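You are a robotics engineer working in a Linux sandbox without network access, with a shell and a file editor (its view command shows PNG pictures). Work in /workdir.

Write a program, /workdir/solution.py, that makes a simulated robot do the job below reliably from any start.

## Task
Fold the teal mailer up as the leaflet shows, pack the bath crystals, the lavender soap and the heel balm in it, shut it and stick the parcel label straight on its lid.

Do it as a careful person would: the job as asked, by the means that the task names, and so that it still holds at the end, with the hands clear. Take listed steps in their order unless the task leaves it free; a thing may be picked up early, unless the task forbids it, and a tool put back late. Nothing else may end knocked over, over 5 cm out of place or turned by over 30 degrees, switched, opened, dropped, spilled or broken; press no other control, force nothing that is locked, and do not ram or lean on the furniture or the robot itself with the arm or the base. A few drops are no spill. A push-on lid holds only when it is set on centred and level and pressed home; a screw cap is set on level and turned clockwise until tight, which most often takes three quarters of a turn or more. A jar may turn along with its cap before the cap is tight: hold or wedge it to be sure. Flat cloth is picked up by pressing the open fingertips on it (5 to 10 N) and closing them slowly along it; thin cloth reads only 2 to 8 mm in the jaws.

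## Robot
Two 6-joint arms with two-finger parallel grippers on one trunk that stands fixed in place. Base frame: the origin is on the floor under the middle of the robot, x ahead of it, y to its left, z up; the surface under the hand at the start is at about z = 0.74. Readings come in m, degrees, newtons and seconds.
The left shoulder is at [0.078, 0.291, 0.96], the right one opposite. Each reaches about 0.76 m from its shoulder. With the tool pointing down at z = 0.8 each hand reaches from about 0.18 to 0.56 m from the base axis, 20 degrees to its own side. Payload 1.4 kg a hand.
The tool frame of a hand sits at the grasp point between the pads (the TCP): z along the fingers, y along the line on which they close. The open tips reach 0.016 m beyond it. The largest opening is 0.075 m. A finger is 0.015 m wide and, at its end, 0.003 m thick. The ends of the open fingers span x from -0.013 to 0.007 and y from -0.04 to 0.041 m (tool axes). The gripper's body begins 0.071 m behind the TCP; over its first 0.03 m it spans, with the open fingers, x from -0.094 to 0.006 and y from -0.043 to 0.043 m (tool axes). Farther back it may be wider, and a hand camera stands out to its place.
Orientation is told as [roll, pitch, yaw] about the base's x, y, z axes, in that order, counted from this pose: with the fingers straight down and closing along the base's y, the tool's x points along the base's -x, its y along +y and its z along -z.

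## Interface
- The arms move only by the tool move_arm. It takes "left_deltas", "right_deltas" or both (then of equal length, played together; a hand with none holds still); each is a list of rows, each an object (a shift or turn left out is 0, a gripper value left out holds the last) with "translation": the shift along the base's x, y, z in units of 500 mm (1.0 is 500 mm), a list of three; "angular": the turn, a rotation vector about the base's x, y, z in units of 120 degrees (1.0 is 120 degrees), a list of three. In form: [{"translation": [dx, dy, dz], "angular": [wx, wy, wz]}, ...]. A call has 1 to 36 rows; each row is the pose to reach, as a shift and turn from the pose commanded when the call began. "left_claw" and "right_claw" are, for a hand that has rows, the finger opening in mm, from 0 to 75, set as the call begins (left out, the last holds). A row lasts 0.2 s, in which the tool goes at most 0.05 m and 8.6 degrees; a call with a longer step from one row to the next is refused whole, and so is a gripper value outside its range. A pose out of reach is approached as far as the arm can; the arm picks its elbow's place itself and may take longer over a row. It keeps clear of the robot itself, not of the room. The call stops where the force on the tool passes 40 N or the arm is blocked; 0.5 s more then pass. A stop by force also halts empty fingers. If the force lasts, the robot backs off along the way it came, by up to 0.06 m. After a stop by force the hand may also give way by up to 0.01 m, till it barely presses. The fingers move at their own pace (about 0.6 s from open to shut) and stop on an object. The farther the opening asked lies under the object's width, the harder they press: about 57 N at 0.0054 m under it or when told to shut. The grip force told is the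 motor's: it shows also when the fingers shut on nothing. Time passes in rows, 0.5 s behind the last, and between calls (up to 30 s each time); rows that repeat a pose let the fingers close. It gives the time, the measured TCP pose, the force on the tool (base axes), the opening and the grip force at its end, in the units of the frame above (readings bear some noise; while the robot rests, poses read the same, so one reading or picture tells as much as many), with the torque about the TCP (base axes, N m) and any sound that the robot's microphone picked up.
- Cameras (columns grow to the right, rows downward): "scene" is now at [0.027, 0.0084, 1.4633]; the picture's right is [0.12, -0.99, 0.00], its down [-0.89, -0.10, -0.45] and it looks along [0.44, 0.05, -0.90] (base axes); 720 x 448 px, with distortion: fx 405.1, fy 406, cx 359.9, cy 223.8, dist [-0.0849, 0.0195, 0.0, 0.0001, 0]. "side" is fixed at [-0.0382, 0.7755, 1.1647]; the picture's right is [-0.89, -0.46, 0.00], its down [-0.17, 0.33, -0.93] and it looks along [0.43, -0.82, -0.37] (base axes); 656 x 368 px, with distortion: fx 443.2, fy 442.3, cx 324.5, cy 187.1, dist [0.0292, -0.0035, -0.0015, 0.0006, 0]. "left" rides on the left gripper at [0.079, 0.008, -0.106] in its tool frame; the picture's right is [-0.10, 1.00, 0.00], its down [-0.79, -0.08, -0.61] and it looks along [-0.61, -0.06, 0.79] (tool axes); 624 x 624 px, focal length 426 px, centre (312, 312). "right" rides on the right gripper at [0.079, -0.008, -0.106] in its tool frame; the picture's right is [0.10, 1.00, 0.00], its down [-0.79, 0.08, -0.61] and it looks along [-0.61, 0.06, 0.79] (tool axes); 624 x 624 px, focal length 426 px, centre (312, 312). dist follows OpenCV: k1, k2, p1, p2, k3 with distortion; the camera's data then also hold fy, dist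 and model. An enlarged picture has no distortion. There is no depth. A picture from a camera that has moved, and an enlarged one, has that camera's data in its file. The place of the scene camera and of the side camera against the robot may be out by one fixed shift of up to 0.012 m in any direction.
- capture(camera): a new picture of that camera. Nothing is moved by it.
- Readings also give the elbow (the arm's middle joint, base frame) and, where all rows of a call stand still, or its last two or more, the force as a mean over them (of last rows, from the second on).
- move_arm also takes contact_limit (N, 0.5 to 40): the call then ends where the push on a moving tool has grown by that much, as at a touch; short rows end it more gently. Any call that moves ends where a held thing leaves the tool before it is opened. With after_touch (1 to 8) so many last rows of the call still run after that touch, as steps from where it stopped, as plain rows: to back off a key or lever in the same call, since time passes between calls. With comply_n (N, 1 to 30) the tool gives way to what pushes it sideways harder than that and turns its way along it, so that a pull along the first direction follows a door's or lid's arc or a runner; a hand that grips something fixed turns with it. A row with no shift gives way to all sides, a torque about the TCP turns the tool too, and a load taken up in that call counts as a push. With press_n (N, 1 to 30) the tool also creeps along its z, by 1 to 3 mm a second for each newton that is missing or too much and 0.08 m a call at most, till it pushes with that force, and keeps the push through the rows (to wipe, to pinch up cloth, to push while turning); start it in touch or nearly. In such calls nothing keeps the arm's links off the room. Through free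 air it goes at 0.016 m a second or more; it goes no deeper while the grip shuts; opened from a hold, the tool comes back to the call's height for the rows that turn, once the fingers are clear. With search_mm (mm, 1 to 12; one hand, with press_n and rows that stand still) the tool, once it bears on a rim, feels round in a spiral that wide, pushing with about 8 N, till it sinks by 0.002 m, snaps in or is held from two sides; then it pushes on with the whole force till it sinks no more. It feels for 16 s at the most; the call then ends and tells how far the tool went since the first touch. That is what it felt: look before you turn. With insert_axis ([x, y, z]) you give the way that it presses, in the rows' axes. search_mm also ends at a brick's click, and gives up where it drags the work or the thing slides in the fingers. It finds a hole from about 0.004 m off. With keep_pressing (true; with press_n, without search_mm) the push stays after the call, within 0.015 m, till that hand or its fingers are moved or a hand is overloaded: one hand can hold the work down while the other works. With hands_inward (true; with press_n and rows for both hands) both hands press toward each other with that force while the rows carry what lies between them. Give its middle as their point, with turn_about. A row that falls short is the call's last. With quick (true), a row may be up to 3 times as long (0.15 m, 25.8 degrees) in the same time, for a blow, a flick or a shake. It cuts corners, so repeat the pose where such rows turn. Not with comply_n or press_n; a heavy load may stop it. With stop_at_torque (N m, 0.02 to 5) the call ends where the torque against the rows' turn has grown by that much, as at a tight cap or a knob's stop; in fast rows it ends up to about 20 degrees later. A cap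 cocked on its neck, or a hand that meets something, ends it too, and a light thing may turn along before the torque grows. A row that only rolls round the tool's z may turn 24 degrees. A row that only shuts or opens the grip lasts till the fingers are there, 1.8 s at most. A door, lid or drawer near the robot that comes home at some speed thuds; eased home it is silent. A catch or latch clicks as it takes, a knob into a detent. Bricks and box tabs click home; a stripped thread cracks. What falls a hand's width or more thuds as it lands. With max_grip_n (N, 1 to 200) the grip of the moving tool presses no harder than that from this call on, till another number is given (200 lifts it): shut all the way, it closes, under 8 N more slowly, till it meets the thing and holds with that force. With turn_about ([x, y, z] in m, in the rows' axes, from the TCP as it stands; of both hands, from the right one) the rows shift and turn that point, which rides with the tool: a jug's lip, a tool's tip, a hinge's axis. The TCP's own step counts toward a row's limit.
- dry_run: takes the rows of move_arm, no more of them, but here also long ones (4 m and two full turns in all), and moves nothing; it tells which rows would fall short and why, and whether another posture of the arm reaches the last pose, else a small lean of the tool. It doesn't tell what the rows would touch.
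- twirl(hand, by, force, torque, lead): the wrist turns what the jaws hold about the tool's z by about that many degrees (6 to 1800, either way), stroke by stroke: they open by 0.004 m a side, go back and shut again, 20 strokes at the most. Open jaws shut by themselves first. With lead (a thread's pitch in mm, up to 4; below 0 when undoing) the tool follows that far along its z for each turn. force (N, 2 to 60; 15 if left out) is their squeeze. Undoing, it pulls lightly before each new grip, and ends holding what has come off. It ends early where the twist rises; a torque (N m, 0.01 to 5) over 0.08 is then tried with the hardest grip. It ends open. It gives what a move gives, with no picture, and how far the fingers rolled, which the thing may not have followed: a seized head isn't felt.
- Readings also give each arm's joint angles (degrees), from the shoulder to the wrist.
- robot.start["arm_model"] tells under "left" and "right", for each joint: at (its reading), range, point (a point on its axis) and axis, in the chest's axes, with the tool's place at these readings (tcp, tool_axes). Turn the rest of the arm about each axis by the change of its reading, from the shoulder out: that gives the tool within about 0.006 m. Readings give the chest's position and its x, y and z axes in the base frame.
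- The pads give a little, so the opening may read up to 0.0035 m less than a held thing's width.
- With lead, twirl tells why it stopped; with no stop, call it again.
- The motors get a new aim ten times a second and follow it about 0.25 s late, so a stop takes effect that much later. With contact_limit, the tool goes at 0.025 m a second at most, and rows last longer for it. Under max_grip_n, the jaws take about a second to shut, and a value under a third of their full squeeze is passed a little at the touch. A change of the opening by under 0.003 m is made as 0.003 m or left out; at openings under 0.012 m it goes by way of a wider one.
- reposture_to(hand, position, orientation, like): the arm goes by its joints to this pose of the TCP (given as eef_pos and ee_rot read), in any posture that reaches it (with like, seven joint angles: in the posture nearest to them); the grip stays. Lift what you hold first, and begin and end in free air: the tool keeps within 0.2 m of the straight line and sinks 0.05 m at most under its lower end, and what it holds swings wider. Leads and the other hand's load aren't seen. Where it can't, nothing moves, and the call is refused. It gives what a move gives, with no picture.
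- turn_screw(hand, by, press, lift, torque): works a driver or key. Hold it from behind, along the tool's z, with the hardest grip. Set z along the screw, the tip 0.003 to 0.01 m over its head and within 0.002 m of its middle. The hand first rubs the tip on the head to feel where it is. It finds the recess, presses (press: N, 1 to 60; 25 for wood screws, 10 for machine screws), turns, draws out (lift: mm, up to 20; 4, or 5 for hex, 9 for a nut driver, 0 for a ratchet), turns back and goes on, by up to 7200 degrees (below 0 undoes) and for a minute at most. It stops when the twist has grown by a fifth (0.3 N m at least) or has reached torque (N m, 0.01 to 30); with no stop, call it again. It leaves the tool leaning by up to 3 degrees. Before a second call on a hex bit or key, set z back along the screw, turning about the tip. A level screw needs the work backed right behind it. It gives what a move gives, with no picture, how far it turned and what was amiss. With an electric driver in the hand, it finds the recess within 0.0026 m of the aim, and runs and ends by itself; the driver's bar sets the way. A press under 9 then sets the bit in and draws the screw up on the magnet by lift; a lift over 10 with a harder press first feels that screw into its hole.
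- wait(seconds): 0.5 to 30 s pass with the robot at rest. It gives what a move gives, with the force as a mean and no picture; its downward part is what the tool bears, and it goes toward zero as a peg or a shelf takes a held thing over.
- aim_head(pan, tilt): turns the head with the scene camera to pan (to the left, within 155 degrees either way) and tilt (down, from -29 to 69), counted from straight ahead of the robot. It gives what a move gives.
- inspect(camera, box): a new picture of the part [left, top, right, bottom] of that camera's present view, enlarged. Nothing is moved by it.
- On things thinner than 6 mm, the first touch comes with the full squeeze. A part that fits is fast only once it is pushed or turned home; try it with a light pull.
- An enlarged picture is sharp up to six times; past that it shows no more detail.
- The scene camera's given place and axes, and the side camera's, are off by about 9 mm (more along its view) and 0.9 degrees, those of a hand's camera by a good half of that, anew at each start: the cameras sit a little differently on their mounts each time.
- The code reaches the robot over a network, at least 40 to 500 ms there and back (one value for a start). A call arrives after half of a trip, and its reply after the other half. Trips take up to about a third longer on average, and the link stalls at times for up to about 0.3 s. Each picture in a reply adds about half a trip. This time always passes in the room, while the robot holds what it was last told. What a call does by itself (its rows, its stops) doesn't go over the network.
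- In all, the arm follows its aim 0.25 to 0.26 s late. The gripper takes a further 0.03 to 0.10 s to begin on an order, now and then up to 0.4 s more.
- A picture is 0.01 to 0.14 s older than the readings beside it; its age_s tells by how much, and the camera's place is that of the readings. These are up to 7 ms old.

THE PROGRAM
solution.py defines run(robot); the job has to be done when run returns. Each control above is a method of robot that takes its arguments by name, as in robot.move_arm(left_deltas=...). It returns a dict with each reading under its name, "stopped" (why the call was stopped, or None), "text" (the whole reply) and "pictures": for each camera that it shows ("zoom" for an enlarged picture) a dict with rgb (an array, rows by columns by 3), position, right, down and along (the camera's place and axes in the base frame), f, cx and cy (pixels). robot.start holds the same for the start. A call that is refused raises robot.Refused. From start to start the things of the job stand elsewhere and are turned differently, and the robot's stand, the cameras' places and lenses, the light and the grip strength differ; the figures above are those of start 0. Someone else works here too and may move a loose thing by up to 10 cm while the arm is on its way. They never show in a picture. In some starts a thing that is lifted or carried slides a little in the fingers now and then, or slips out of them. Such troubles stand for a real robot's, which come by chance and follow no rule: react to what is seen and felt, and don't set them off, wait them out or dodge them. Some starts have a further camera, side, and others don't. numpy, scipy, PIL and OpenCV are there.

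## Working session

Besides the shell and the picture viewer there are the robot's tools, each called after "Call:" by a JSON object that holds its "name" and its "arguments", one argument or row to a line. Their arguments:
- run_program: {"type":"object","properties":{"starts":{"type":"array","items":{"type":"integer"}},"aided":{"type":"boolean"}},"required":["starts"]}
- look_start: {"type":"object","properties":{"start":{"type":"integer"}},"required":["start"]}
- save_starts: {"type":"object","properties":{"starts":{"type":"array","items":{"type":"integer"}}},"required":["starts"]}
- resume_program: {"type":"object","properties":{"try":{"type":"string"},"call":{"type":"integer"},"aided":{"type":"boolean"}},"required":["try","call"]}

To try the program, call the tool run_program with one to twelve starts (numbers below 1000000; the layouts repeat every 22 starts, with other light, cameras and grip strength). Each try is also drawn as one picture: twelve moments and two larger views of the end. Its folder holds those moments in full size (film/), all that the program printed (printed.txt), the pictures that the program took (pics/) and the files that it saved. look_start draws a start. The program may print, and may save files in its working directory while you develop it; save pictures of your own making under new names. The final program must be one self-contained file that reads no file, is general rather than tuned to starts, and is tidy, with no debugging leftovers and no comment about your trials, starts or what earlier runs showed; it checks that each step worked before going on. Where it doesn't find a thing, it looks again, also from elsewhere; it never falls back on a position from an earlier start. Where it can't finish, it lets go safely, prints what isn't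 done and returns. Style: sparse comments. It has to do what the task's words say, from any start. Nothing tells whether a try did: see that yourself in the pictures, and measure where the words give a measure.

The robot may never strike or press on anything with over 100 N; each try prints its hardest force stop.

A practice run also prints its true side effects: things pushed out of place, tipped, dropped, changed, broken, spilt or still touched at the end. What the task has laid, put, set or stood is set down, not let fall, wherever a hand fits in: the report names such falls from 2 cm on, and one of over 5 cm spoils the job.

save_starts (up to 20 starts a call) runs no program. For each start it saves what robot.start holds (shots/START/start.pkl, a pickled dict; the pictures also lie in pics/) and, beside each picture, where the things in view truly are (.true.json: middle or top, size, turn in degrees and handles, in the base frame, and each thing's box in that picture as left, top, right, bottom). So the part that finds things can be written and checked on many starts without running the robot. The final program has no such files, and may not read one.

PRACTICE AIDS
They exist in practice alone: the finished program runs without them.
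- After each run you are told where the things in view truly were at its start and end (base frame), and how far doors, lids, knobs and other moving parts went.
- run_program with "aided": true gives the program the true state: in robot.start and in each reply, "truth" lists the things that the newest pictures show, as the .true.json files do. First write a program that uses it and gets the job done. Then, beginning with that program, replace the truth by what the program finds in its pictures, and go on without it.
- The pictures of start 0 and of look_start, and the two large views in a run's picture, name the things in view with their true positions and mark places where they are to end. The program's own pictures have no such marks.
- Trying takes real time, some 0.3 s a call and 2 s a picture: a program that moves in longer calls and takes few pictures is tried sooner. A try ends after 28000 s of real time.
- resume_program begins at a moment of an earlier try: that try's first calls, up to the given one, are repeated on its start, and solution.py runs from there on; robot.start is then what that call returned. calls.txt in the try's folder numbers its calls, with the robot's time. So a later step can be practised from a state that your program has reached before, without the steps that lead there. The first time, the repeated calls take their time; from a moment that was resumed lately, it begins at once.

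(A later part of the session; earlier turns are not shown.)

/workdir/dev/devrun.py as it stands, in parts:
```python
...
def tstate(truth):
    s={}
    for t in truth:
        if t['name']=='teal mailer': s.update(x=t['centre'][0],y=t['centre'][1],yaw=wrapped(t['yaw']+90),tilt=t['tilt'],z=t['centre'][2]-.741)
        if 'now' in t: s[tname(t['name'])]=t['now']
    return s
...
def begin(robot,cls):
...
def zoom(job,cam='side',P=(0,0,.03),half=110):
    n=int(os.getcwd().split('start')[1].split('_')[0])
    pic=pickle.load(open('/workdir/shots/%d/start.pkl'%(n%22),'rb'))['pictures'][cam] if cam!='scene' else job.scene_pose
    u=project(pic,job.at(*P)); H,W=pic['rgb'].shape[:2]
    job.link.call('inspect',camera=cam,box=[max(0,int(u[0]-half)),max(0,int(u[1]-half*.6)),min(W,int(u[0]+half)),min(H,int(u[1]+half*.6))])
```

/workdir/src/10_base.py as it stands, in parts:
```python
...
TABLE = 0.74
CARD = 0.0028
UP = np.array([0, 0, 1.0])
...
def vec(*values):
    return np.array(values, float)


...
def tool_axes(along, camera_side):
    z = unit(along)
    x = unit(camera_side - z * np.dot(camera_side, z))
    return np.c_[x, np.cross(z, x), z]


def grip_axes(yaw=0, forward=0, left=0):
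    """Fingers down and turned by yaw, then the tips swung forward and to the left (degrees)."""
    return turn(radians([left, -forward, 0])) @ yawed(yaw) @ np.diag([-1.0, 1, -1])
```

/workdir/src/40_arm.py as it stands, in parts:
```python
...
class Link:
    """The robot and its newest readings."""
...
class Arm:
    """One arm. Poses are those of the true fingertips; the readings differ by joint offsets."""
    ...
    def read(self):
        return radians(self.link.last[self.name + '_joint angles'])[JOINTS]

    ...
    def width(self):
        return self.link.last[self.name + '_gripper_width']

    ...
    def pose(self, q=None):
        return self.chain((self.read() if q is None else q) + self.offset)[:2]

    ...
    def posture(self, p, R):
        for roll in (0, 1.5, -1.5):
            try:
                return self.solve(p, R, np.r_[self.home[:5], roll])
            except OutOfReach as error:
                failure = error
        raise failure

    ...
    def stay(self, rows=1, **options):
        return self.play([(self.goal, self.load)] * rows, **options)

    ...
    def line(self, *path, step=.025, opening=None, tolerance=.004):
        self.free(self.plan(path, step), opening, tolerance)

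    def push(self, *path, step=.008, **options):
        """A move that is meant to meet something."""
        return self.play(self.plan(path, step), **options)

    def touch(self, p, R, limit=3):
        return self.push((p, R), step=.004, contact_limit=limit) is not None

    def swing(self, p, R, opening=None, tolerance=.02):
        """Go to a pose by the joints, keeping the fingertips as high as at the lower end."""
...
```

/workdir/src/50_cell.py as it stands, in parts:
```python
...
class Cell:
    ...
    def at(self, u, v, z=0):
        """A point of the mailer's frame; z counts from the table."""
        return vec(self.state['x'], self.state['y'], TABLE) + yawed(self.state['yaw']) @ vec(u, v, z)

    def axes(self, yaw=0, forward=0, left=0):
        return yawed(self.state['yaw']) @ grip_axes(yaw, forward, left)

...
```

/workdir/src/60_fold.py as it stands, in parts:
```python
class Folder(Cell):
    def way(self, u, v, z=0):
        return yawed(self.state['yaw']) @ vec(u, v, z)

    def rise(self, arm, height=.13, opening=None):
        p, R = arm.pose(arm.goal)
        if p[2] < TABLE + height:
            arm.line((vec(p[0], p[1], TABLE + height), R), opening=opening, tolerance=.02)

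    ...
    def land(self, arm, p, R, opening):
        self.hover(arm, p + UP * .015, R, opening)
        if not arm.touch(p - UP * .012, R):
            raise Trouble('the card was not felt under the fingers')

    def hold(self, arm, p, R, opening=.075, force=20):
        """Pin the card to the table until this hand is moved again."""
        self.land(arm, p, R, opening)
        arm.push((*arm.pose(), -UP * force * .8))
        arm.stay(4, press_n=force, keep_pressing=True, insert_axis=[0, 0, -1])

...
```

```bash
cd /workdir; cat src/50_cell.py src/60_fold.py dev/devrun.py build.sh
```

```text
SURVEY = [(-.07, .06, .18, 0, 0, 0), (-.03, .10, .12, -70, 0, 0), (-.07, .02, .12, 45, 0, 0), (-.06, .06, .11, 0, 25, 0),
          (.0, .08, .11, 0, -15, 0), (-.04, .0, .11, -20, 0, -35), (.06, .12, .11, -120, 0, 0), (-.02, .12, .11, -70, 30, 0)]


class Cell:
    """Both arms, the head camera and what is known of the mailer."""

    def __init__(self, robot):
        self.link = Link(robot)
        self.arms = {1: Arm(self.link, 'left'), -1: Arm(self.link, 'right')}
        self.head_error = np.zeros(6)
        self.state = None

    def overview(self):
        pic = prepared(self.link.call('capture', camera='scene')['pictures']['scene'])
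        return moved_camera(pic, self.head_error)

    def park(self, arm):
        arm.swing(vec(.27, .42 * arm.side, .95), grip_axes(), opening=.075)

    def at(self, u, v, z=0):
        """A point of the mailer's frame; z counts from the table."""
        return vec(self.state['x'], self.state['y'], TABLE) + yawed(self.state['yaw']) @ vec(u, v, z)

    def axes(self, yaw=0, forward=0, left=0):
        return yawed(self.state['yaw']) @ grip_axes(yaw, forward, left)

    def find_blank(self):
        for arm in self.arms.values():
            self.park(arm)
        for pan, tilt in ((0, 60), (10, 55), (-10, 65)):
            self.link.call('aim_head', pan=pan, tilt=tilt)
            self.link.call('wait', seconds=.5)
            pic = self.overview()
            area, self.state = match_flat(pic, range(-180, 180, 4))
            if area > .05:
                return pic
        raise Trouble('the flat mailer was not found')

    def calibrate(self):
        """The flat blank is the target that shows the arms' joint offsets and the cameras' errors."""
        pic = self.find_blank()
        shots = [(None, pic, None, eye_over_blank(pic, self.state, (10, 6, 4, 3, 3)))]
        for side, arm in self.arms.items():
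            count = 0
            for x, y, z, yaw, forward, left in SURVEY:
                try:
                    arm.swing(vec(min(self.state['x'], .42) + x, self.state['y'] + y * side, TABLE + z),
                              grip_axes(yaw * side, forward, left * side))
                except OutOfReach:
                    continue
                self.link.call('wait', seconds=.5)
                raw, q = arm.shoot()
                pic, guess = with_pose(raw, *arm.eye(raw, q, arm.offset, arm.mount)), self.state
                if count == 0:
                    guess = match_flat(pic, guess['yaw'] + np.arange(-16, 17, 2))[1] or guess
                found = eye_over_blank(pic, guess, (40, 28, 20, 14, 10, 6, 4, 3))
                self.note('survey', arm.name, found[3])
                if found[3] > .35:
                    shots.append((arm, raw, q, found))
                    count += 1
                    self.adjust(shots, 2)
            self.park(arm)
            if count < 4:
                raise Trouble(f'the {arm.name} camera did not see enough of the mailer')
        self.shots = shots
        self.adjust(shots, 8)

    def adjust(self, shots, rounds):
        sigma = np.r_[1, 1, 60, ([.04] * 6 + [.004] * 3 + [.008] * 3) * 2, [.012] * 3 + [.015] * 3]
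        slots = {self.arms[1]: 3, self.arms[-1]: 15}

        def misses(z):
            x = z * sigma
            origin, frame, parts = vec(x[0], x[1], TABLE), yawed(x[2]), [z[3:]]
            for arm, pic, q, (p, R, weight, _) in shots:
                if arm:
                    eye, axes = arm.eye(pic, q, *x[slots[arm]:slots[arm] + 12].reshape(2, 6))
                else:
                    eye, axes = camera_pose(moved_camera(pic, x[27:]))
                parts.append(weight @ np.r_[frame.T @ (eye - origin) - p, rotvec(frame.T @ axes @ R.T)])
            return np.concatenate(parts)

        start = [self.state[key] for key in ('x', 'y', 'yaw')] + [v for arm in slots for v in (*arm.offset, *arm.mount)]
        x = optimize.least_squares(misses, np.r_[start, self.head_error] / sigma, max_nfev=rounds + 1).x * sigma
        self.note('adjust', np.sqrt(np.mean(misses(x / sigma) ** 2)))
        self.state, self.head_error = dict(zip(('x', 'y', 'yaw'), x)), x[27:]
        for arm, k in slots.items():
            arm.offset, arm.mount = x[k:k + 12].reshape(2, 6)

    def note(self, *words):
        pass


class Folder(Cell):
    def way(self, u, v, z=0):
        return yawed(self.state['yaw']) @ vec(u, v, z)

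    def rise(self, arm, height=.13, opening=None):
        p, R = arm.pose(arm.goal)
        if p[2] < TABLE + height:
            arm.line((vec(p[0], p[1], TABLE + height), R), opening=opening, tolerance=.02)

    def hover(self, arm, p, R, opening=None, height=.13):
        """Come down on a pose from above."""
        self.rise(arm, height)
        arm.swing(vec(p[0], p[1], max(p[2], TABLE + height)), R, opening)
        arm.line((p, R))

    def land(self, arm, p, R, opening):
        self.hover(arm, p + UP * .015, R, opening)
        if not arm.touch(p - UP * .012, R):
            raise Trouble('the card was not felt under the fingers')

    def hold(self, arm, p, R, opening=.075, force=20):
        """Pin the card to the table until this hand is moved again."""
        self.land(arm, p, R, opening)
        arm.push((*arm.pose(), -UP * force * .8))
        arm.stay(4, press_n=force, keep_pressing=True, insert_axis=[0, 0, -1])

    def slide(self, x, y, yaw):
        """Drag the flat blank to a place, with the fingertips of each hand on a side wall."""
        for side, arm in self.arms.items():
            self.land(arm, self.at(-.03, .135 * side, CARD), self.axes(0, 12), .05)
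        origin, spin = self.at(0, 0), yaw - self.state['yaw']
        shift = vec(x, y, TABLE) - origin
        count = int((norm(shift) + .14 * abs(radians(spin))) / .005) + 1
        plans = {}
        for arm in self.arms.values():
            p, R = arm.pose()
            path = [(origin + shift * k + yawed(spin * k) @ (p - origin), yawed(spin * k) @ R) for k in np.linspace(0, 1, count + 1)]
            q, plan = arm.goal, [(arm.goal, -UP * f) for f in (1.5, 3, 4.5, 6)]
            for k, ((p0, _), (p1, R1)) in enumerate(zip(path, path[1:])):
                q = arm.solve(p1, R1, q)
                plan.append((q, -UP * 6 + unit(p1 - p0) * min(k + 1, 2)))
            plans[arm] = plan + [(q, plan[-1][1] * f) for f in (1, 1, .6, .3, 0)]
        self.link.play(plans)
        self.state.update(x=x, y=y, yaw=yaw)
        for arm in self.arms.values():
            self.rise(arm)

    def track(self, pics, loose=(), sigma=(.01, .01, 3), reaches=(16, 10, 6, 4, 3)):
        """Update the mailer's place, and the angles of the loose creases, from pictures."""
        keys = ['x', 'y', 'yaw', *loose]
        start = [self.state.get(key, 0) for key in keys]
        x, cov, share = fit_outline(lambda x: [({**self.state, **dict(zip(keys, x))}, pic) for pic in pics],
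                                    start, [*sigma] + [15] * len(loose), reaches)
        self.state.update(zip(keys, x))
        self.note('track', self.state, share)
        return share

    def fold_flat(self, arm, hinge, out, radius, camera_side, end=178):
        """Lift a lying panel by its edge and turn it over about its crease with the outer finger."""
        opening = .06
        R = tool_axes(-UP - .17 * out, camera_side)
        back = R[:, 1] * np.sign(R[:, 1] @ out) * opening / 2

        def finger(r, angle, further=0, higher=0, inward=0, onward=0):
            radial = out * cos(radians(angle)) + UP * sin(radians(angle))
            tangent = UP * cos(radians(angle)) - out * sin(radians(angle))
            return hinge + radial * r + out * further + UP * higher - back, R, tangent * onward - radial * inward

        self.hover(arm, *finger(radius, 0, .008, .015)[:2], opening)
        arm.touch(*finger(radius, 0, .008, -.006)[:2])
        low = float((arm.pose()[0] + back)[2] - TABLE)
        self.note('table at', 1e3 * low)
        arm.push(finger(radius, 0, 0, low, 5, -1), step=.004)
        arm.push(*[finger(radius, a, 0, low, 5, .5) for a in range(0, 41, 5)], step=.003)
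        arm.push(finger(radius, 35), finger(radius, 30, .016), finger(radius, 0, .016, .005), step=.01)
        depth = .015
        arm.push(finger(radius, 0, -.002, .005), *[finger(radius, a, 0, -depth, 1, .8) for a in range(25, 86, 10)], step=.006)
        r = radius - depth
        arm.push(*[finger(r, a, onward=1) for a in range(100, end - 10, 10)])
        arm.push(finger(r, end, 0, .004, onward=6))
        arm.push(*[finger(r, a) for a in range(end - 15, 60, -15)], finger(radius + .02, 45), step=.015)



import os, pickle, sys, time, json, traceback
np.set_printoptions(precision=4, suppress=True, linewidth=200)
SHORT={'front wall':'front','back wall':'back','outer wall':'outer','wall top':'top','inner wall':'inner','lid wing':'wing'}
def tname(n):
    n=n[12:]; tag=''
    if n.startswith('left '): n,tag=n[5:],'L'
    if n.startswith('right '): n,tag=n[6:],'R'
    return SHORT.get(n,'tuck' if 'tuck' in n or 'flap' in n else n)+tag
def tstate(truth):
    s={}
    for t in truth:
        if t['name']=='teal mailer': s.update(x=t['centre'][0],y=t['centre'][1],yaw=wrapped(t['yaw']+90),tilt=t['tilt'],z=t['centre'][2]-.741)
        if 'now' in t: s[tname(t['name'])]=t['now']
    return s
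def brief(s):
    o='(%.0f,%.0f,%.1f'%(s['x']*1e3,s['y']*1e3,s['yaw']) if 'x' in s else '('
    if s.get('tilt'): o+=' tilt%d'%s['tilt']
    return o+') '+' '.join('%s=%.0f'%(k.replace('front ear','fe').replace('back ear','be'),v) for k,v in sorted(s.items()) if k not in('x','y','z','yaw','tilt') and abs(v)>1.5)
_call=Link.call
def _logged(self,name,**args):
    r=_call(self,name,**args); self.n=getattr(self,'n',0)+1
    if 'truth' in r: self.truth=r['truth']
    job=self.job
    if name=='move_arm' and job.verbose:
        for a in job.arms.values():
            if a.name+'_deltas' in args:
                F=yawed(job.state['yaw']) if job.state else np.eye(3); o=job.at(0,0) if job.state else 0
                L=lambda p:'%.0f,%.0f,%.0f'%tuple(F.T@(p-o)*1e3)
                extra=[l for l in r['text'].split('\n') if not l.startswith(('left_','right_','time_s','chest','head','left joints','right joints','stopped'))]
                print(self.n,a.name[0],L(a.pose(a.goal)[0]),'at',L(a.pose()[0]),'F%.0f,%.0f,%.0f'%tuple(F.T@a.force()),'w%.1f'%(a.width()*1e3),(r['stopped'] or '')[:30],brief(tstate(getattr(self,'truth',[]))),*extra)
    return r
Link.call=_logged
def _note(self,*w):
    print(' '.join(('%.3f'%x if isinstance(x,float) else brief(x) if isinstance(x,dict) else str(x)) for x in w))
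Cell.note=_note
def save(job,name):
    d={k:v for k,v in job.__dict__.items() if k not in('link','arms','shots')}
    arms={s:{k:v for k,v in a.__dict__.items() if k!='link'} for s,a in job.arms.items()}
    pickle.dump((d,arms,job.link.n,job.link.last),open('ck_%s.pkl'%name,'wb'))
    print('CK',name,job.link.n,'| est',brief(job.state),'| true',brief(tstate(getattr(job.link,'truth',[]))))
def begin(robot,cls):
    if 'arm_model' in robot.start and robot.start['time_s']<.5:
        job=cls(robot); job.link.n=0
    else:
        d,arms,n,last=pickle.load(open('/workdir/runs/'+RESUME,'rb'))
        job=cls.__new__(cls); job.__dict__.update(d); job.link=Link(robot); job.link.n=n; job.arms={}
        if 'left_joint angles' not in robot.start: job.link.last=last
        for s,v in arms.items():
            a=job.arms[s]=Arm.__new__(Arm); a.__dict__.update(v); a.link=job.link
    job.link.job=job; job.verbose=False; job.link.truth=robot.start.get('truth',[])
    return job
def zoom(job,cam='side',P=(0,0,.03),half=110):
    n=int(os.getcwd().split('start')[1].split('_')[0])
    pic=pickle.load(open('/workdir/shots/%d/start.pkl'%(n%22),'rb'))['pictures'][cam] if cam!='scene' else job.scene_pose
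    u=project(pic,job.at(*P)); H,W=pic['rgb'].shape[:2]
    job.link.call('inspect',camera=cam,box=[max(0,int(u[0]-half)),max(0,int(u[1]-half*.6)),min(W,int(u[0]+half)),min(H,int(u[1]+half*.6))])
#!/bin/bash
# build.sh            -> final program ; build.sh exp.py -> dev program
cd /workdir
if [ -n "$1" ]; then cat src/[1-8]*.py dev/devrun.py "$1" > solution.py; else cat src/[1-9]*.py > solution.py; fi
python -m py_compile solution.py
```

```bash
cd /workdir; cat dev/e.py; ls runs; ls runs/027*
```

```text
RESUME='026_start0/ck_hold.pkl'
def run(robot):
    job=begin(robot,Folder); L,R=job.arms[1],job.arms[-1]
    job.verbose=True
    arm=L; hinge=job.at(-.059,.075); out=job.way(-1,0); radius=.063; opening=.06
    A=tool_axes(-UP-.17*out,job.way(0,1)); back=A[:,1]*np.sign(A[:,1]@out)*opening/2
    def finger(r, angle, further=0, higher=0, inward=0, onward=0):
            radial = out * cos(radians(angle)) + UP * sin(radians(angle))
            tangent = UP * cos(radians(angle)) - out * sin(radians(angle))
            return hinge + radial * r + out * further + UP * higher - back, A, tangent * onward - radial * inward
    Z=lambda:zoom(job,P=(-.122,.075,.008),half=28)
    job.hover(arm,*finger(radius,0,.008,.015)[:2],opening)
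    arm.touch(*finger(radius,0,.008,-.006)[:2]); Z()
    low = float((arm.pose()[0] + back)[2] - TABLE)
    for i,o in((3,-2),(6,-2),(6,-1),(6,0),(6,1),(6,2),(6,3),(6,4)):
        arm.push(finger(radius,0,0,low,i,o),step=.004); Z()
002_start11
003_start11
004_start11
005_start11
006_start11
007_start0
008_start0
009_start0
010_start0
011_start0
012_start0
013_start0
014_start0
015_start0
015_start19
016_start0
017_start0
017_start19
018_start0
019_start0
020_start0
021_start0
022_start0
023_start0
024_start0
025_start0
026_start0
027_start0
calls.txt
film
film.png
pics
printed.txt
solution.py
```

View /workdir/start0/pics/000_scene.png

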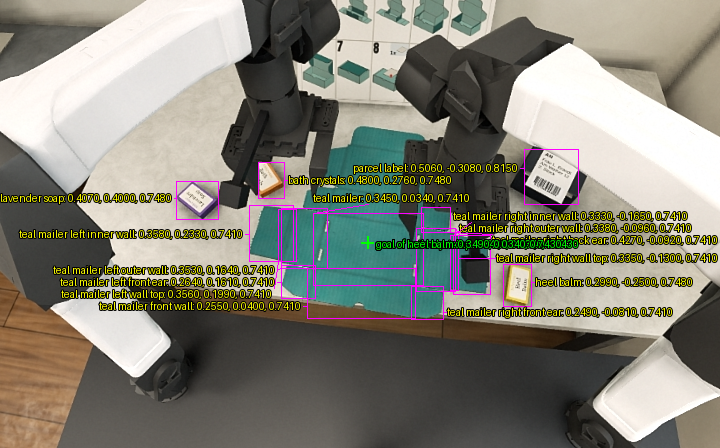

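View /workdir/start0/pics/000_side.png

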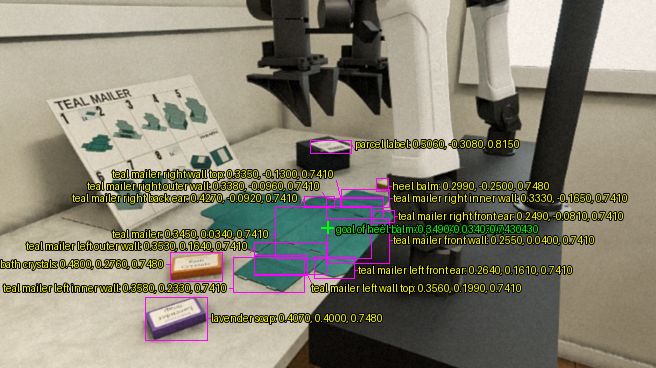

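```bash
cd /workdir; cat runs/027_start0/printed.txt | cut -c1-200; cat runs/026_start0/printed.txt | cut -c1-160 | tail -40; cat runs/026_start0/solution.py | tail -25
```

```text
88 l -100,75,130 at -103,76,126 F0,1,1 w60.1  (384,29,4.0) 
89 l -100,75,20 at -102,74,17 F-0,1,1 w60.1  (384,29,4.0) 
90 l -100,75,-1 at -102,75,5 F-1,0,2 w60.1 stopped in row 6 (left hand):  (384,29,4.0) 
92 l -92,75,5 at -91,73,5 F-3,-0,5 w60.3  (384,30,4.0) 
94 l -92,75,5 at -88,74,5 F-4,2,0 w60.3  (386,30,3.0) 
96 l -92,75,5 at -87,75,5 F-5,2,0 w60.3  (386,30,3.0) 
98 l -92,75,5 at -86,75,6 F-4,3,1 w60.3  (387,30,3.0) 
100 l -92,75,5 at -86,76,6 F-5,2,-0 w60.3  (387,31,3.0) 
102 l -92,75,5 at -85,76,6 F-4,2,-1 w60.3  (388,31,3.0) 
104 l -92,75,5 at -84,77,7 F-4,3,0 w60.3  (388,31,2.0) 
106 l -92,75,5 at -83,77,7 F-5,1,-1 w60.3  (388,31,2.0) 
57 l -30,135,130 at -31,134,127 F-1,1,0 w49.9  (345,34,-4.0) 
58 l -30,135,18 at -30,135,18 F-0,0,1 w49.9  (345,34,-4.0) 
59 l -30,135,-9 at -32,135,2 F-2,0,2 w49.9 stopped in row 6 (left hand):  (345,34,-4.0) 
60 r -30,-135,130 at -33,-137,126 F0,-0,-0 w49.9  (345,34,-4.0) 
61 r -30,-135,18 at -31,-134,14 F1,0,1 w49.9  (345,34,-4.0) 
62 r -30,-135,18 at -31,-136,15 F0,0,-1 w49.9  (345,34,-4.0) 
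63 r -30,-135,-9 at -30,-135,4 F-1,-0,2 w49.9 stopped in row 5 (right hand): (345,34,-4.0) 
64 l -26,116,2 at -27,115,3 F-2,1,1 w49.9  (378,27,9.0) 
64 r 59,-140,4 at 45,-145,2 F-1,-0,3 w49.9  (378,27,9.0) 
65 l -32,135,130 at -31,134,129 F-0,1,-1 w49.9  (378,27,9.0) 
66 r -30,-135,130 at -31,-134,128 F-1,-0,-1 w49.9  (378,27,9.0) 
track (377,28,9.9)  0.983
track (382,30,4.4)  0.976
CK slid 81 | est (382,30,4.4)  | true (384,29,4.0) 
track (382,30,4.5)  0.850
CK hold 87 | est (382,30,4.5)  | true (384,29,4.0) 
88 l -100,55,130 at -103,56,126 F-0,1,1 w60.1  (384,29,4.0) 
89 l -100,55,20 at -102,55,18 F-0,-1,1 w60.1  (384,29,4.0) 
90 l -100,55,-1 at -102,55,5 F-0,1,2 w60.1 stopped in row 6 (left hand):  (384,29,4.0) 
table at 0.082
91 l -92,55,5 at -87,56,6 F-4,1,0 w60.3  (387,30,3.0) 
92 l -78,55,46 at -60,51,45 F-1,1,-1 w60.1  (387,31,3.0) 
93 l -108,55,10 at -107,57,9 F-0,-0,1 w60.1  (387,31,3.0) 
94 l -35,55,53 at -31,55,52 F-1,1,0 w60.1  (387,31,3.0) 
95 l 16,55,21 at 16,55,20 F-1,0,0 w60.1  (387,31,3.0) 
96 l 19,55,11 at 13,56,6 F-0,0,6 w59.8  (387,31,3.0) 
97 l -88,55,64 at -88,56,62 F0,-1,-1 w60.1  (387,31,3.0) 
CK front 99 | est (382,30,4.5)  | true (387,31,3.0) 
100 l -88,55,130 at -88,55,130 F0,0,-0 w60.1  (387,31,3.0) 
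101 l -30,55,130 at -32,56,131 F-1,2,-1 w0.0  (387,31,3.0) 
102 l -30,55,45 at -28,54,44 F0,-1,0 w0.0  (387,31,3.0) 
103 l -104,55,3 at -104,58,3 F-1,-1,1 w0.0  (387,31,3.0) 
104 l -104,55,3 at -106,59,1 F-1,1,7 w0.0  (387,31,3.0) 
105 l -37,55,42 at -38,57,41 F-1,1,-0 w0.0  (387,31,3.0) 
def zoom(job,cam='side',P=(0,0,.03),half=110):
    n=int(os.getcwd().split('start')[1].split('_')[0])
    pic=pickle.load(open('/workdir/shots/%d/start.pkl'%(n%22),'rb'))['pictures'][cam] if cam!='scene' else job.scene_pose
    u=project(pic,job.at(*P)); H,W=pic['rgb'].shape[:2]
    job.link.call('inspect',camera=cam,box=[max(0,int(u[0]-half)),max(0,int(u[1]-half*.6)),min(W,int(u[0]+half)),min(H,int(u[1]+half*.6))])
RESUME='018_start0/ck_cal.pkl'
def run(robot):
    job=begin(robot,Folder); L,R=job.arms[1],job.arms[-1]
    L.load=R.load=NO_LOAD
    job.verbose=True
    job.slide(.39,.03,15)
    job.verbose=False;job.park(L); job.park(R); job.track([job.overview()],reaches=(24,16,10,6,4,3))
    job.slide(.39,.03,0)
    job.verbose=False;job.park(L); job.park(R); job.track([job.overview()]); save(job,'slid')
    job.hold(R,job.at(.035,-.122,CARD),job.axes())
    job.track([job.overview()]); save(job,'hold')
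    job.verbose=True
    job.fold_flat(L,job.at(-.059,.055),job.way(-1,0),.063,job.way(0,1))
    job.overview(); zoom(job); save(job,'front')
    A=job.axes(-90)
    job.hover(L,job.at(-.03,.055,.045),A,0)
    L.push(*[(job.at(-.059-.045*cos(radians(a)),.055,.045*sin(radians(a))+.003),A) for a in range(110,-1,-10)])
    L.push((job.at(-.104,.055,.003),A,-UP*5))
    L.push(*[(job.at(-.059-.045*cos(radians(a)),.055,.045*sin(radians(a))+.003),A) for a in range(10,130,10)])
    zoom(job)
```

```bash
cd /workdir; cat > dev/e.py <<'EOF'
RESUME='026_start0/ck_slid.pkl'
def run(robot):
    job=begin(robot,Folder); L,R=job.arms[1],job.arms[-1]
    job.state.update(x=.384,y=.029,yaw=4.)
    job.hold(R,job.at(.035,0,CARD),job.axes(60,0),opening=.04)
    job.verbose=True
    arm=L; hinge=job.at(-.059,.03); out=job.way(-1,0); radius=.063; opening=.04
    for tilt,pre in ((.3,8),(.15,10),(.5,8)):
        A=tool_axes(-UP-tilt*out,job.way(0,1)); back=A[:,1]*np.sign(A[:,1]@out)*opening/2
        def finger(r, angle, further=0, higher=0, inward=0, onward=0):
            radial = out * cos(radians(angle)) + UP * sin(radians(angle))
            tangent = UP * cos(radians(angle)) - out * sin(radians(angle))
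            return hinge + radial * r + out * further + UP * higher - back, A, tangent * onward - radial * inward
        Z=lambda:zoom(job,P=(-.122,.03,.008),half=28)
        arm.swing(*finger(radius,0,.02,.1)[:2],opening)
        arm.line(finger(radius,0,.008,.015)[:2])
        arm.touch(*finger(radius,0,.008,-.006)[:2])
        low = float((arm.pose()[0] + back)[2] - TABLE)
        arm.push(finger(radius,0,0,low,pre,-1),step=.004); Z()
        for a in (4,8,14,22):
            arm.push(finger(radius,a,0,low,pre,1),step=.002)
        Z()
        arm.push(finger(radius,22),finger(radius,22,.02))
        if tstate(job.link.truth).get('front',0)>3: break
EOF
./build.sh dev/e.py
```

```text
(no output)
```

Call:
{"name": "resume_program", "arguments": {
  "try": "026_start0",
  "call": 81,
  "aided": true
}}

```text
start 0: the program crashed; ended at 173 s after 0 calls; force stops 0; side effects: none; picture: runs/028_start0/film.png
truly, at the start (base frame, m): teal mailer middle [0.345, 0.034, 0.741], turned -94.0 degrees; bath crystals middle [0.48, 0.276, 0.748], turned -140.0 degrees; teal mailer inside top [0.349, 0.034, 0.743], turned -94.0 degrees; lavender soap middle [0.407, 0.4, 0.748], turned 60.0 degrees; heel balm middle [0.299, -0.25, 0.748], turned -10.0 degrees; parcel label middle [0.506, -0.308, 0.815], turned -117.0 degrees; teal mailer right front ear middle [0.249, -0.081, 0.741], turned to -0.0 degrees (shut 90.0, open 0.0); teal mailer right outer wall middle [0.338, -0.096, 0.741], turned to -0.0 degrees (shut 90.0, open 0.0); teal mailer right wall top middle [0.335, -0.13, 0.741], turned to 0.0 degrees (shut 90.0, open 0.0); teal mailer front wall middle [0.255, 0.04, 0.741], turned to 0.0 degrees (shut 90.0, open 0.0); teal mailer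 left front ear middle [0.264, 0.161, 0.741], turned to -0.0 degrees (shut 90.0, open 0.0); teal mailer left outer wall middle [0.353, 0.164, 0.741], turned to -0.0 degrees (shut 90.0, open 0.0); teal mailer right inner wall middle [0.333, -0.165, 0.741], turned to 0.0 degrees (shut 90.0, open 0.0); teal mailer left wall top middle [0.356, 0.199, 0.741], turned to 0.0 degrees (shut 90.0, open 0.0); teal mailer left inner wall middle [0.358, 0.233, 0.741], turned to 0.0 degrees (shut 90.0, open 0.0); teal mailer right back ear middle [0.427, -0.092, 0.741], turned to 0.0 degrees (shut 90.0, open 0.0)
truly, at the end (base frame, m): teal mailer middle [0.384, 0.029, 0.742], turned -86.0 degrees; bath crystals middle [0.48, 0.276, 0.748], turned -140.0 degrees; teal mailer inside top [0.388, 0.03, 0.743], turned -86.0 degrees; lavender soap middle [0.407, 0.4, 0.748], turned 60.0 degrees; heel balm middle [0.299, -0.25, 0.748], turned -10.0 degrees; parcel label middle [0.506, -0.308, 0.815], turned -117.0 degrees; teal mailer left inner wall middle [0.37, 0.228, 0.742], turned to -0.0 degrees (shut 90.0, open 0.0); teal mailer left wall top middle [0.372, 0.194, 0.742], turned to 0.1 degrees (shut 90.0, open 0.0); label feeder middle [0.536, -0.324, 0.777], turned -117.0 degrees; teal mailer left front ear middle [0.286, 0.144, 0.742], turned to 0.0 degrees (shut 90.0, open 0.0); teal mailer left outer wall middle [0.375, 0.159, 0.742], turned to -0.0 degrees (shut 90.0, open 0.0); teal mailer right inner wall middle [0.398, -0.169, 0.742], turned to 0.0 degrees (shut 90.0, open 0.0); teal mailer right wall top middle [0.395, -0.135, 0.742], turned to 0.0 degrees (shut 90.0, open 0.0); teal mailer left back ear middle [0.464, 0.157, 0.742], turned to 0.0 degrees (shut 90.0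, open 0.0); teal mailer right front ear middle [0.303, -0.098, 0.742], turned to 0.0 degrees (shut 90.0, open 0.0); teal mailer right outer wall middle [0.393, -0.1, 0.742], turned to -0.0 degrees (shut 90.0, open 0.0)
truly, parts that move: teal mailer right front ear turns from 90 (shut) to 0 (open) degrees: -0 at the start, -0 to -0 on the way, 0 at the end; teal mailer right outer wall turns from 90 (shut) to 0 (open) degrees: -0 at the start, -0 to -0 on the way, -0 at the end; teal mailer right wall top turns from 90 (shut) to 0 (open) degrees: 0 at the start, 0 to 0 on the way, 0 at the end; teal mailer front wall turns from 90 (shut) to 0 (open) degrees: 0 at the start, 0 to 0 on the way, 0 at the end; teal mailer left front ear turns from 90 (shut) to 0 (open) degrees: -0 at the start, -0 to -0 on the way, 0 at the end; teal mailer left outer wall turns from 90 (shut) to 0 (open) degrees: -0 at the start, -0 to -0 on the way, -0 at the end; teal mailer right inner wall turns from 90 (shut) to 0 (open) degrees: 0 at the start, 0 to 0 on the way, 0 at the end; teal mailer left wall top turns from 90 (shut) to 0 (open) degrees: 0 at the start, 0 to 0.1 on the way, 0.1 at the end
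Traceback (most recent call last):
  File "solution.py", line 709, in run
    job.hold(R,job.at(.035,0,CARD),job.axes(60,0),opening=.04)
    ~~~~~~~~^^^^^^^^^^^^^^^^^^^^^^^^^^^^^^^^^^^^^^^^^^^^^^^^^^
  File "solution.py", line 587, in hold
    self.land(arm, p, R, opening)
    ~~~~~~~~~^^^^^^^^^^^^^^^^^^^^
  File "solution.py", line 581, in land
    self.hover(arm, p + UP * .015, R, opening)
    ~~~~~~~~~~^^^^^^^^^^^^^^^^^^^^^^^^^^^^^^^^
  File "solution.py", line 577, in hover
    arm.swing(vec(p[0], p[1], max(p[2], TABLE + height)), R, opening)
    ~~~~~~~~~^^^^^^^^^^^^^^^^^^^^^^^^^^^^^^^^^^^^^^^^^^^^^^^^^^^^^^^^
  File "solution.py", line 445, in swing
    start, end = self.goal, self.posture(p, R)
                            ~~~~~~~~~~~~^^^^^^
  File "solution.py", line 375, in posture
    raise failure
  File "solution.py", line 372, in posture
    return self.solve(p, R, np.r_[self.home[:5], roll])
           ~~~~~~~~~~^^^^^^^^^^^^^^^^^^^^^^^^^^^^^^^^^^
  File "solution.py", line 367, in solve
    raise OutOfReach(f'the {self.name} hand cannot reach {np.round(p, 3)}')
<run_path>.OutOfReach: the right hand cannot reach [0.419 0.031 0.87 ]
```

```bash
cd /workdir; cat dev/off.py; cat > dev/t.py <<'EOF'
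exec(open('/workdir/dev/off.py').read())
st=pickle.load(open('/workdir/shots/0/start.pkl','rb'))
class R0: start=st
L=Arm(Link(R0),'left')
print(np.degrees(L.range).round(), L.points.round(3), np.degrees(L.home).round())
def ok(p,R):
    try: L.posture(p,R); return True
    except OutOfReach: return False
for fw in (-15,0,15,30,45):
  for z in (.745,.80,.87,.94):
    row=[]
    for y in (.4,.3,.2,.1,0,-.1):
        xs=[x for x in np.arange(.2,.8,.02) if ok(vec(x,y,z),grip_axes(0,fw))]
        row.append('%.2f-%.2f'%(min(xs),max(xs)) if xs else '   none  ')
    print(fw,z,*row)
EOF
time python dev/t.py
```

```text
# offline access to the solution's code
import glob
for _f in sorted(glob.glob('/workdir/src/[1-8]*.py')): exec(compile(open(_f).read(),_f,'exec'))
exec(open('/workdir/dev/devrun.py').read())
class FakeRobot:
    def __init__(s,n=0): s.start=pickle.load(open('/workdir/shots/%d/start.pkl'%n,'rb'))
def loadpic(f):
    p={k:(np.array(v) if isinstance(v,list) else v) for k,v in json.load(open(f[:-4]+'.json')).items()}
    p['rgb']=cv2.imread(f)[...,::-1].copy(); return prepared(p)
def alltruth(n):
    T={}
    for f in glob.glob(f'/workdir/shots/{n}/pics/*.true.json'):
        for t in json.load(open(f))['things']: T[t['name']]=t
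    return T
def overlay(state,pic):
    im=pic['rgb'].copy()
    for name,(R,t) in placed(state).items():
        P=np.c_[PANELS[name][3],np.zeros(len(PANELS[name][3]))]@R.T+t
        if ((P-pic['position'])@pic['along']).min()<.02: continue
        cv2.polylines(im,[np.round((project(pic,P)-.5)*8).astype(np.int32)],True,(255,0,0),1,cv2.LINE_AA,3)
    return im
[[-148.  173.]
 [ -88.  118.]
 [   2.  175.]
 [ -88.   88.]
 [   2.  178.]
 [-118.  118.]] [[0.06  0.3   0.919]
 [0.078 0.29  0.96 ]
 [0.123 0.266 1.219]
 [0.343 0.148 1.258]
 [0.378 0.13  1.185]
 [0.343 0.148 1.149]] [28. 11. 83. 85. 90. 28.]
-15 0.745 0.20-0.46 0.20-0.48 0.20-0.46 0.20-0.44 0.20-0.38 0.20-0.30
-15 0.8 0.20-0.44 0.20-0.46 0.20-0.44 0.20-0.42 0.20-0.36 0.20-0.28
-15 0.87 0.20-0.40 0.20-0.42 0.20-0.40 0.20-0.38 0.20-0.32 0.20-0.22
-15 0.94 0.20-0.30 0.20-0.32 0.20-0.30 0.20-0.28 0.20-0.22    none  
0 0.745 0.20-0.54 0.20-0.54 0.20-0.54 0.20-0.50 0.20-0.44 0.20-0.36
0 0.8 0.20-0.52 0.20-0.54 0.20-0.52 0.20-0.50 0.20-0.44 0.20-0.34
0 0.87 0.20-0.50 0.20-0.50 0.20-0.50 0.20-0.46 0.20-0.40 0.20-0.30
0 0.94 0.20-0.44 0.20-0.46 0.20-0.44 0.20-0.40 0.20-0.34 0.20-0.20
15 0.745 0.20-0.60 0.20-0.60 0.20-0.60 0.20-0.56 0.20-0.52 0.20-0.42
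15 0.8 0.20-0.60 0.20-0.60 0.20-0.60 0.20-0.56 0.20-0.50 0.20-0.42
15 0.87 0.20-0.58 0.20-0.58 0.20-0.58 0.20-0.54 0.20-0.48 0.20-0.38
15 0.94 0.20-0.54 0.20-0.56 0.20-0.54 0.20-0.50 0.20-0.44 0.20-0.32
30 0.745 0.22-0.66 0.28-0.68 0.22-0.66 0.20-0.64 0.20-0.58 0.20-0.50
30 0.8 0.20-0.66 0.24-0.66 0.20-0.66 0.20-0.64 0.20-0.58 0.20-0.48
30 0.87 0.20-0.64 0.20-0.66 0.20-0.64 0.20-0.62 0.20-0.56 0.20-0.46
30 0.94 0.20-0.62 0.20-0.62 0.20-0.62 0.20-0.58 0.20-0.52 0.20-0.42
45 0.745 0.30-0.72 0.34-0.74 0.30-0.72 0.20-0.70 0.20-0.64 0.20-0.56
45 0.8 0.26-0.72 0.32-0.74 0.26-0.72 0.20-0.70 0.20-0.64 0.20-0.56
45 0.87 0.20-0.72 0.20-0.72 0.20-0.72 0.20-0.68 0.20-0.64 0.20-0.54
45 0.94 0.20-0.68 0.20-0.70 0.20-0.68 0.20-0.66 0.20-0.60 0.20-0.50
real	2m14.567s
user	2m3.689s
sys	0m0.176s
```

```bash
cd /workdir; sed -i 's/job.hold(R,job.at(.035,0,CARD),job.axes(60,0),opening=.04)/job.hold(R,job.at(.035,0,CARD),job.axes(90,0,18),opening=.04)/' dev/e.py; ./build.sh dev/e.py
```

```text
(no output)
```

Call:
{"name": "resume_program", "arguments": {
  "try": "026_start0",
  "call": 81,
  "aided": true
}}

```text
start 0: the program crashed; ended at 189 s after 6 calls; force stops 0; side effects: gift box is still touched; picture: runs/029_start0/film.png
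truly, at the start (base frame, m): teal mailer middle [0.345, 0.034, 0.741], turned -94.0 degrees; bath crystals middle [0.48, 0.276, 0.748], turned -140.0 degrees; teal mailer inside top [0.349, 0.034, 0.743], turned -94.0 degrees; lavender soap middle [0.407, 0.4, 0.748], turned 60.0 degrees; heel balm middle [0.299, -0.25, 0.748], turned -10.0 degrees; parcel label middle [0.506, -0.308, 0.815], turned -117.0 degrees; teal mailer right front ear middle [0.249, -0.081, 0.741], turned to -0.0 degrees (shut 90.0, open 0.0); teal mailer right outer wall middle [0.338, -0.096, 0.741], turned to -0.0 degrees (shut 90.0, open 0.0); teal mailer right wall top middle [0.335, -0.13, 0.741], turned to 0.0 degrees (shut 90.0, open 0.0); teal mailer front wall middle [0.255, 0.04, 0.741], turned to 0.0 degrees (shut 90.0, open 0.0); teal mailer left front ear middle [0.264, 0.161, 0.741], turned to -0.0 degrees (shut 90.0, open 0.0); teal mailer left outer wall middle [0.353, 0.164, 0.741], turned to -0.0 degrees (shut 90.0, open 0.0); teal mailer right inner wall middle [0.333, -0.165, 0.741], turned to 0.0 degrees (shut 90.0, open 0.0); teal mailer left wall top middle [0.356, 0.199, 0.741], turned to 0.0 degrees (shut 90.0, open 0.0); teal mailer left inner wall middle [0.358, 0.233, 0.741], turned to 0.0 degrees (shut 90.0, open 0.0); teal mailer right back ear middle [0.427, -0.092, 0.741], turned to 0.0 degrees (shut 90.0, open 0.0)
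truly, at the end (base frame, m): teal mailer middle [0.384, 0.029, 0.742], turned -86.0 degrees; bath crystals middle [0.48, 0.276, 0.748], turned -140.0 degrees; teal mailer inside top [0.388, 0.03, 0.743], turned -86.0 degrees; lavender soap middle [0.407, 0.4, 0.748], turned 60.0 degrees; heel balm middle [0.299, -0.25, 0.748], turned -10.0 degrees; parcel label middle [0.506, -0.308, 0.815], turned -117.0 degrees; teal mailer back wall middle [0.474, 0.036, 0.741], turned to 0.0 degrees (shut 90.0, open 0.0); teal mailer right back ear middle [0.481, -0.085, 0.742], turned to 0.0 degrees (shut 90.0, open 0.0); teal mailer front wall middle [0.294, 0.023, 0.742], turned to 0.0 degrees (shut 90.0, open 0.0); teal mailer right outer wall middle [0.393, -0.1, 0.742], turned to 0.0 degrees (shut 90.0, open 0.0); teal mailer left back ear middle [0.464, 0.157, 0.742], turned to 0.0 degrees (shut 90.0, open 0.0); teal mailer left outer wall middle [0.375, 0.159, 0.742], turned to -0.0 degrees (shut 90.0, open 0.0); teal mailer lid middle [0.563, 0.042, 0.741], turned to 0.0 degrees (shut 90.0, open 0.0); teal mailer left front ear middle [0.286, 0.144, 0.742], turned to 0.0 degrees (shut 90.0, open 0.0); teal mailer left wall top middle [0.372, 0.194, 0.742], turned to 0.1 degrees (shut 90.0, open 0.0); teal mailer right wall top middle [0.395, -0.135, 0.742], turned to 0.0 degrees (shut 90.0, open 0.0)
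truly, parts that move: teal mailer right front ear turns from 90 (shut) to 0 (open) degrees: -0 at the start, -0 to -0 on the way, 0 at the end; teal mailer right outer wall turns from 90 (shut) to 0 (open) degrees: -0 at the start, -0 to -0 on the way, 0 at the end; teal mailer right wall top turns from 90 (shut) to 0 (open) degrees: 0 at the start, 0 to 0 on the way, 0 at the end; teal mailer front wall turns from 90 (shut) to 0 (open) degrees: 0 at the start, 0 to 0 on the way, 0 at the end; teal mailer left front ear turns from 90 (shut) to 0 (open) degrees: -0 at the start, -0 to -0 on the way, 0 at the end; teal mailer left outer wall turns from 90 (shut) to 0 (open) degrees: -0 at the start, -0 to -0 on the way, -0 at the end; teal mailer right inner wall turns from 90 (shut) to 0 (open) degrees: 0 at the start, 0 to 0 on the way, 0 at the end; teal mailer left wall top turns from 90 (shut) to 0 (open) degrees: 0 at the start, 0 to 0.1 on the way, 0.1 at the end
87 l -123,30,106 at -38,117,132 F2,2,1 w40.0  (384,29,4.0)  left hand out of reach, approached as far as the arm can: row 12 (row 12: the arm would meet the other arm; short by 0.013 m and 2.0 degrees) the right forearm leant on something, up to 15 N
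Traceback (most recent call last):
  File "solution.py", line 719, in run
    arm.swing(*finger(radius,0,.02,.1)[:2],opening)
    ~~~~~~~~~^^^^^^^^^^^^^^^^^^^^^^^^^^^^^^^^^^^^^^
  File "solution.py", line 454, in swing
    self.free(plan, opening, tolerance)
    ~~~~~~~~~^^^^^^^^^^^^^^^^^^^^^^^^^^
  File "solution.py", line 430, in free
    raise Trouble(f'the {self.name} arm was stopped: {stop}')
<run_path>.Trouble: the left arm was stopped: out of reach
```

```bash
cd /workdir; cat > dev/e.py <<'EOF'
RESUME='026_start0/ck_slid.pkl'
def pry(job,arm,hinge,out,radius,cam,grip=8,press=14,top=20):
    pivot=hinge-out*(.075-radius)/2+UP*CARD
    def pose(a,opening=.075,f=press):
        A=tool_axes(-UP*cos(radians(a))+out*sin(radians(a)),cam)
        o=A[:,1]*np.sign(A[:,1]@out)
        return pivot+o*opening/2,A,-UP*f
    p,A,_=pose(-3)
    job.land(arm,p,A,.075)
    pivot[2]+=arm.pose()[0][2]-p[2]
    arm.push(pose(-3))
    arm.stay(6,opening=.05,max_grip_n=grip)
    w=arm.width()
    Z=lambda:zoom(job,P=(-.122,.05,.008),half=40)
    Z()
    for a in (3,8,14,top):
        arm.push(pose(a,w),step=.002)
    Z()
    arm.stay(3,opening=.075)
    arm.push(pose(top,w,0))
    job.rise(arm)
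def run(robot):
    job=begin(robot,Folder); L,R=job.arms[1],job.arms[-1]
    job.state.update(x=.384,y=.029,yaw=4.)
    job.verbose=True
    pry(job,L,job.at(-.059,.05),job.way(-1,0),.063,job.way(0,1))
EOF
./build.sh dev/e.py
```

```text
(no output)
```

Call:
{"name": "resume_program", "arguments": {
  "try": "026_start0",
  "call": 81,
  "aided": true
}}

```text
start 0: the program ran to its end; ended at 205 s after 14 calls; force stops 0; side effects: none; picture: runs/030_start0/film.png
truly, at the start (base frame, m): teal mailer middle [0.345, 0.034, 0.741], turned -94.0 degrees; bath crystals middle [0.48, 0.276, 0.748], turned -140.0 degrees; teal mailer inside top [0.349, 0.034, 0.743], turned -94.0 degrees; lavender soap middle [0.407, 0.4, 0.748], turned 60.0 degrees; heel balm middle [0.299, -0.25, 0.748], turned -10.0 degrees; parcel label middle [0.506, -0.308, 0.815], turned -117.0 degrees; teal mailer right front ear middle [0.249, -0.081, 0.741], turned to -0.0 degrees (shut 90.0, open 0.0); teal mailer right outer wall middle [0.338, -0.096, 0.741], turned to -0.0 degrees (shut 90.0, open 0.0); teal mailer right wall top middle [0.335, -0.13, 0.741], turned to 0.0 degrees (shut 90.0, open 0.0); teal mailer front wall middle [0.255, 0.04, 0.741], turned to 0.0 degrees (shut 90.0, open 0.0); teal mailer left front ear middle [0.264, 0.161, 0.741], turned to -0.0 degrees (shut 90.0, open 0.0); teal mailer left outer wall middle [0.353, 0.164, 0.741], turned to -0.0 degrees (shut 90.0, open 0.0); teal mailer right inner wall middle [0.333, -0.165, 0.741], turned to 0.0 degrees (shut 90.0, open 0.0); teal mailer left wall top middle [0.356, 0.199, 0.741], turned to 0.0 degrees (shut 90.0, open 0.0); teal mailer left inner wall middle [0.358, 0.233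, 0.741], turned to 0.0 degrees (shut 90.0, open 0.0); teal mailer right back ear middle [0.427, -0.092, 0.741], turned to 0.0 degrees (shut 90.0, open 0.0)
truly, at the end (base frame, m): teal mailer middle [0.383, 0.03, 0.742], turned -86.0 degrees; bath crystals middle [0.48, 0.276, 0.748], turned -140.0 degrees; teal mailer inside top [0.387, 0.03, 0.743], turned -86.0 degrees; lavender soap middle [0.407, 0.4, 0.748], turned 60.0 degrees; heel balm middle [0.299, -0.25, 0.748], turned -10.0 degrees; parcel label middle [0.506, -0.308, 0.815], turned -117.0 degrees; teal mailer front wall middle [0.293, 0.023, 0.745], turned to 5.9 degrees (shut 90.0, open 0.0); teal mailer left front ear middle [0.285, 0.144, 0.745], turned to 0.0 degrees (shut 90.0, open 0.0); teal mailer left outer wall middle [0.373, 0.159, 0.742], turned to 0.0 degrees (shut 90.0, open 0.0); teal mailer left wall top middle [0.371, 0.194, 0.742], turned to 0.1 degrees (shut 90.0, open 0.0); teal mailer right front ear middle [0.303, -0.098, 0.745], turned to 0.0 degrees (shut 90.0, open 0.0); teal mailer left inner wall middle [0.368, 0.228, 0.742], turned to -0.0 degrees (shut 90.0, open 0.0); teal mailer back wall middle [0.473, 0.036, 0.742], turned to -0.0 degrees (shut 90.0, open 0.0); teal mailer left back ear middle [0.463, 0.157, 0.742], turned to 0.0 degrees (shut 90.0, open 0.0); teal mailer right outer wall middle [0.392, -0.1, 0.742], turned to 0.0 degrees (shut 90.0, open 0.0); teal mailer right wall top middle [0.395, -0.135, 0.742], turned to 0.0 degrees (shut 90.0, open 0.0)
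truly, parts that move: teal mailer right front ear turns from 90 (shut) to 0 (open) degrees: -0 at the start, -0 to -0 on the way, 0 at the end; teal mailer right outer wall turns from 90 (shut) to 0 (open) degrees: -0 at the start, -0 to -0 on the way, 0 at the end; teal mailer right wall top turns from 90 (shut) to 0 (open) degrees: 0 at the start, 0 to 0 on the way, 0 at the end; teal mailer front wall turns from 90 (shut) to 0 (open) degrees: 0 at the start, 0 to 23.7 on the way, 5.9 at the end; teal mailer left front ear turns from 90 (shut) to 0 (open) degrees: -0 at the start, -0 to -0 on the way, 0 at the end; teal mailer left outer wall turns from 90 (shut) to 0 (open) degrees: -0 at the start, -0 to -0 on the way, 0 at the end; teal mailer right inner wall turns from 90 (shut) to 0 (open) degrees: 0 at the start, 0 to 0 on the way, 0 at the end; teal mailer left wall top turns from 90 (shut) to 0 (open) degrees: 0 at the start, 0 to 0.1 on the way, 0.1 at the end
82 l -90,50,130 at -89,52,130 F-1,2,0 w75.0  (384,29,4.0) 
83 l -90,50,16 at -92,50,17 F0,0,1 w75.0  (384,29,4.0) 
84 l -90,50,-11 at -92,50,1 F-1,0,1 w75.0 stopped in row 6 (left hand):  (384,29,4.0) 
85 l -90,50,1 at -93,50,-0 F1,0,16 w74.8  (384,29,4.0) 
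86 l -90,50,1 at -94,51,-1 F-2,1,16 w68.2  (382,30,4.0) 
88 l -87,50,5 at -93,52,2 F-4,0,14 w66.0  (383,30,4.0) front=6
89 l -87,50,8 at -92,51,5 F-3,0,15 w65.8  (383,30,4.0) front=11
90 l -86,50,12 at -92,52,9 F-4,0,14 w65.3  (383,30,4.0) front=18
91 l -85,50,15 at -90,52,12 F-3,-0,13 w64.9  (383,30,4.0) front=24
93 l -85,50,15 at -94,52,14 F-3,-0,14 w74.4  (383,30,4.0) front=6
94 l -85,50,15 at -95,53,17 F-3,-1,2 w74.8  (383,30,4.0) front=6
95 l -85,50,130 at -87,48,129 F-1,-0,-1 w75.0  (383,30,4.0) front=6
```

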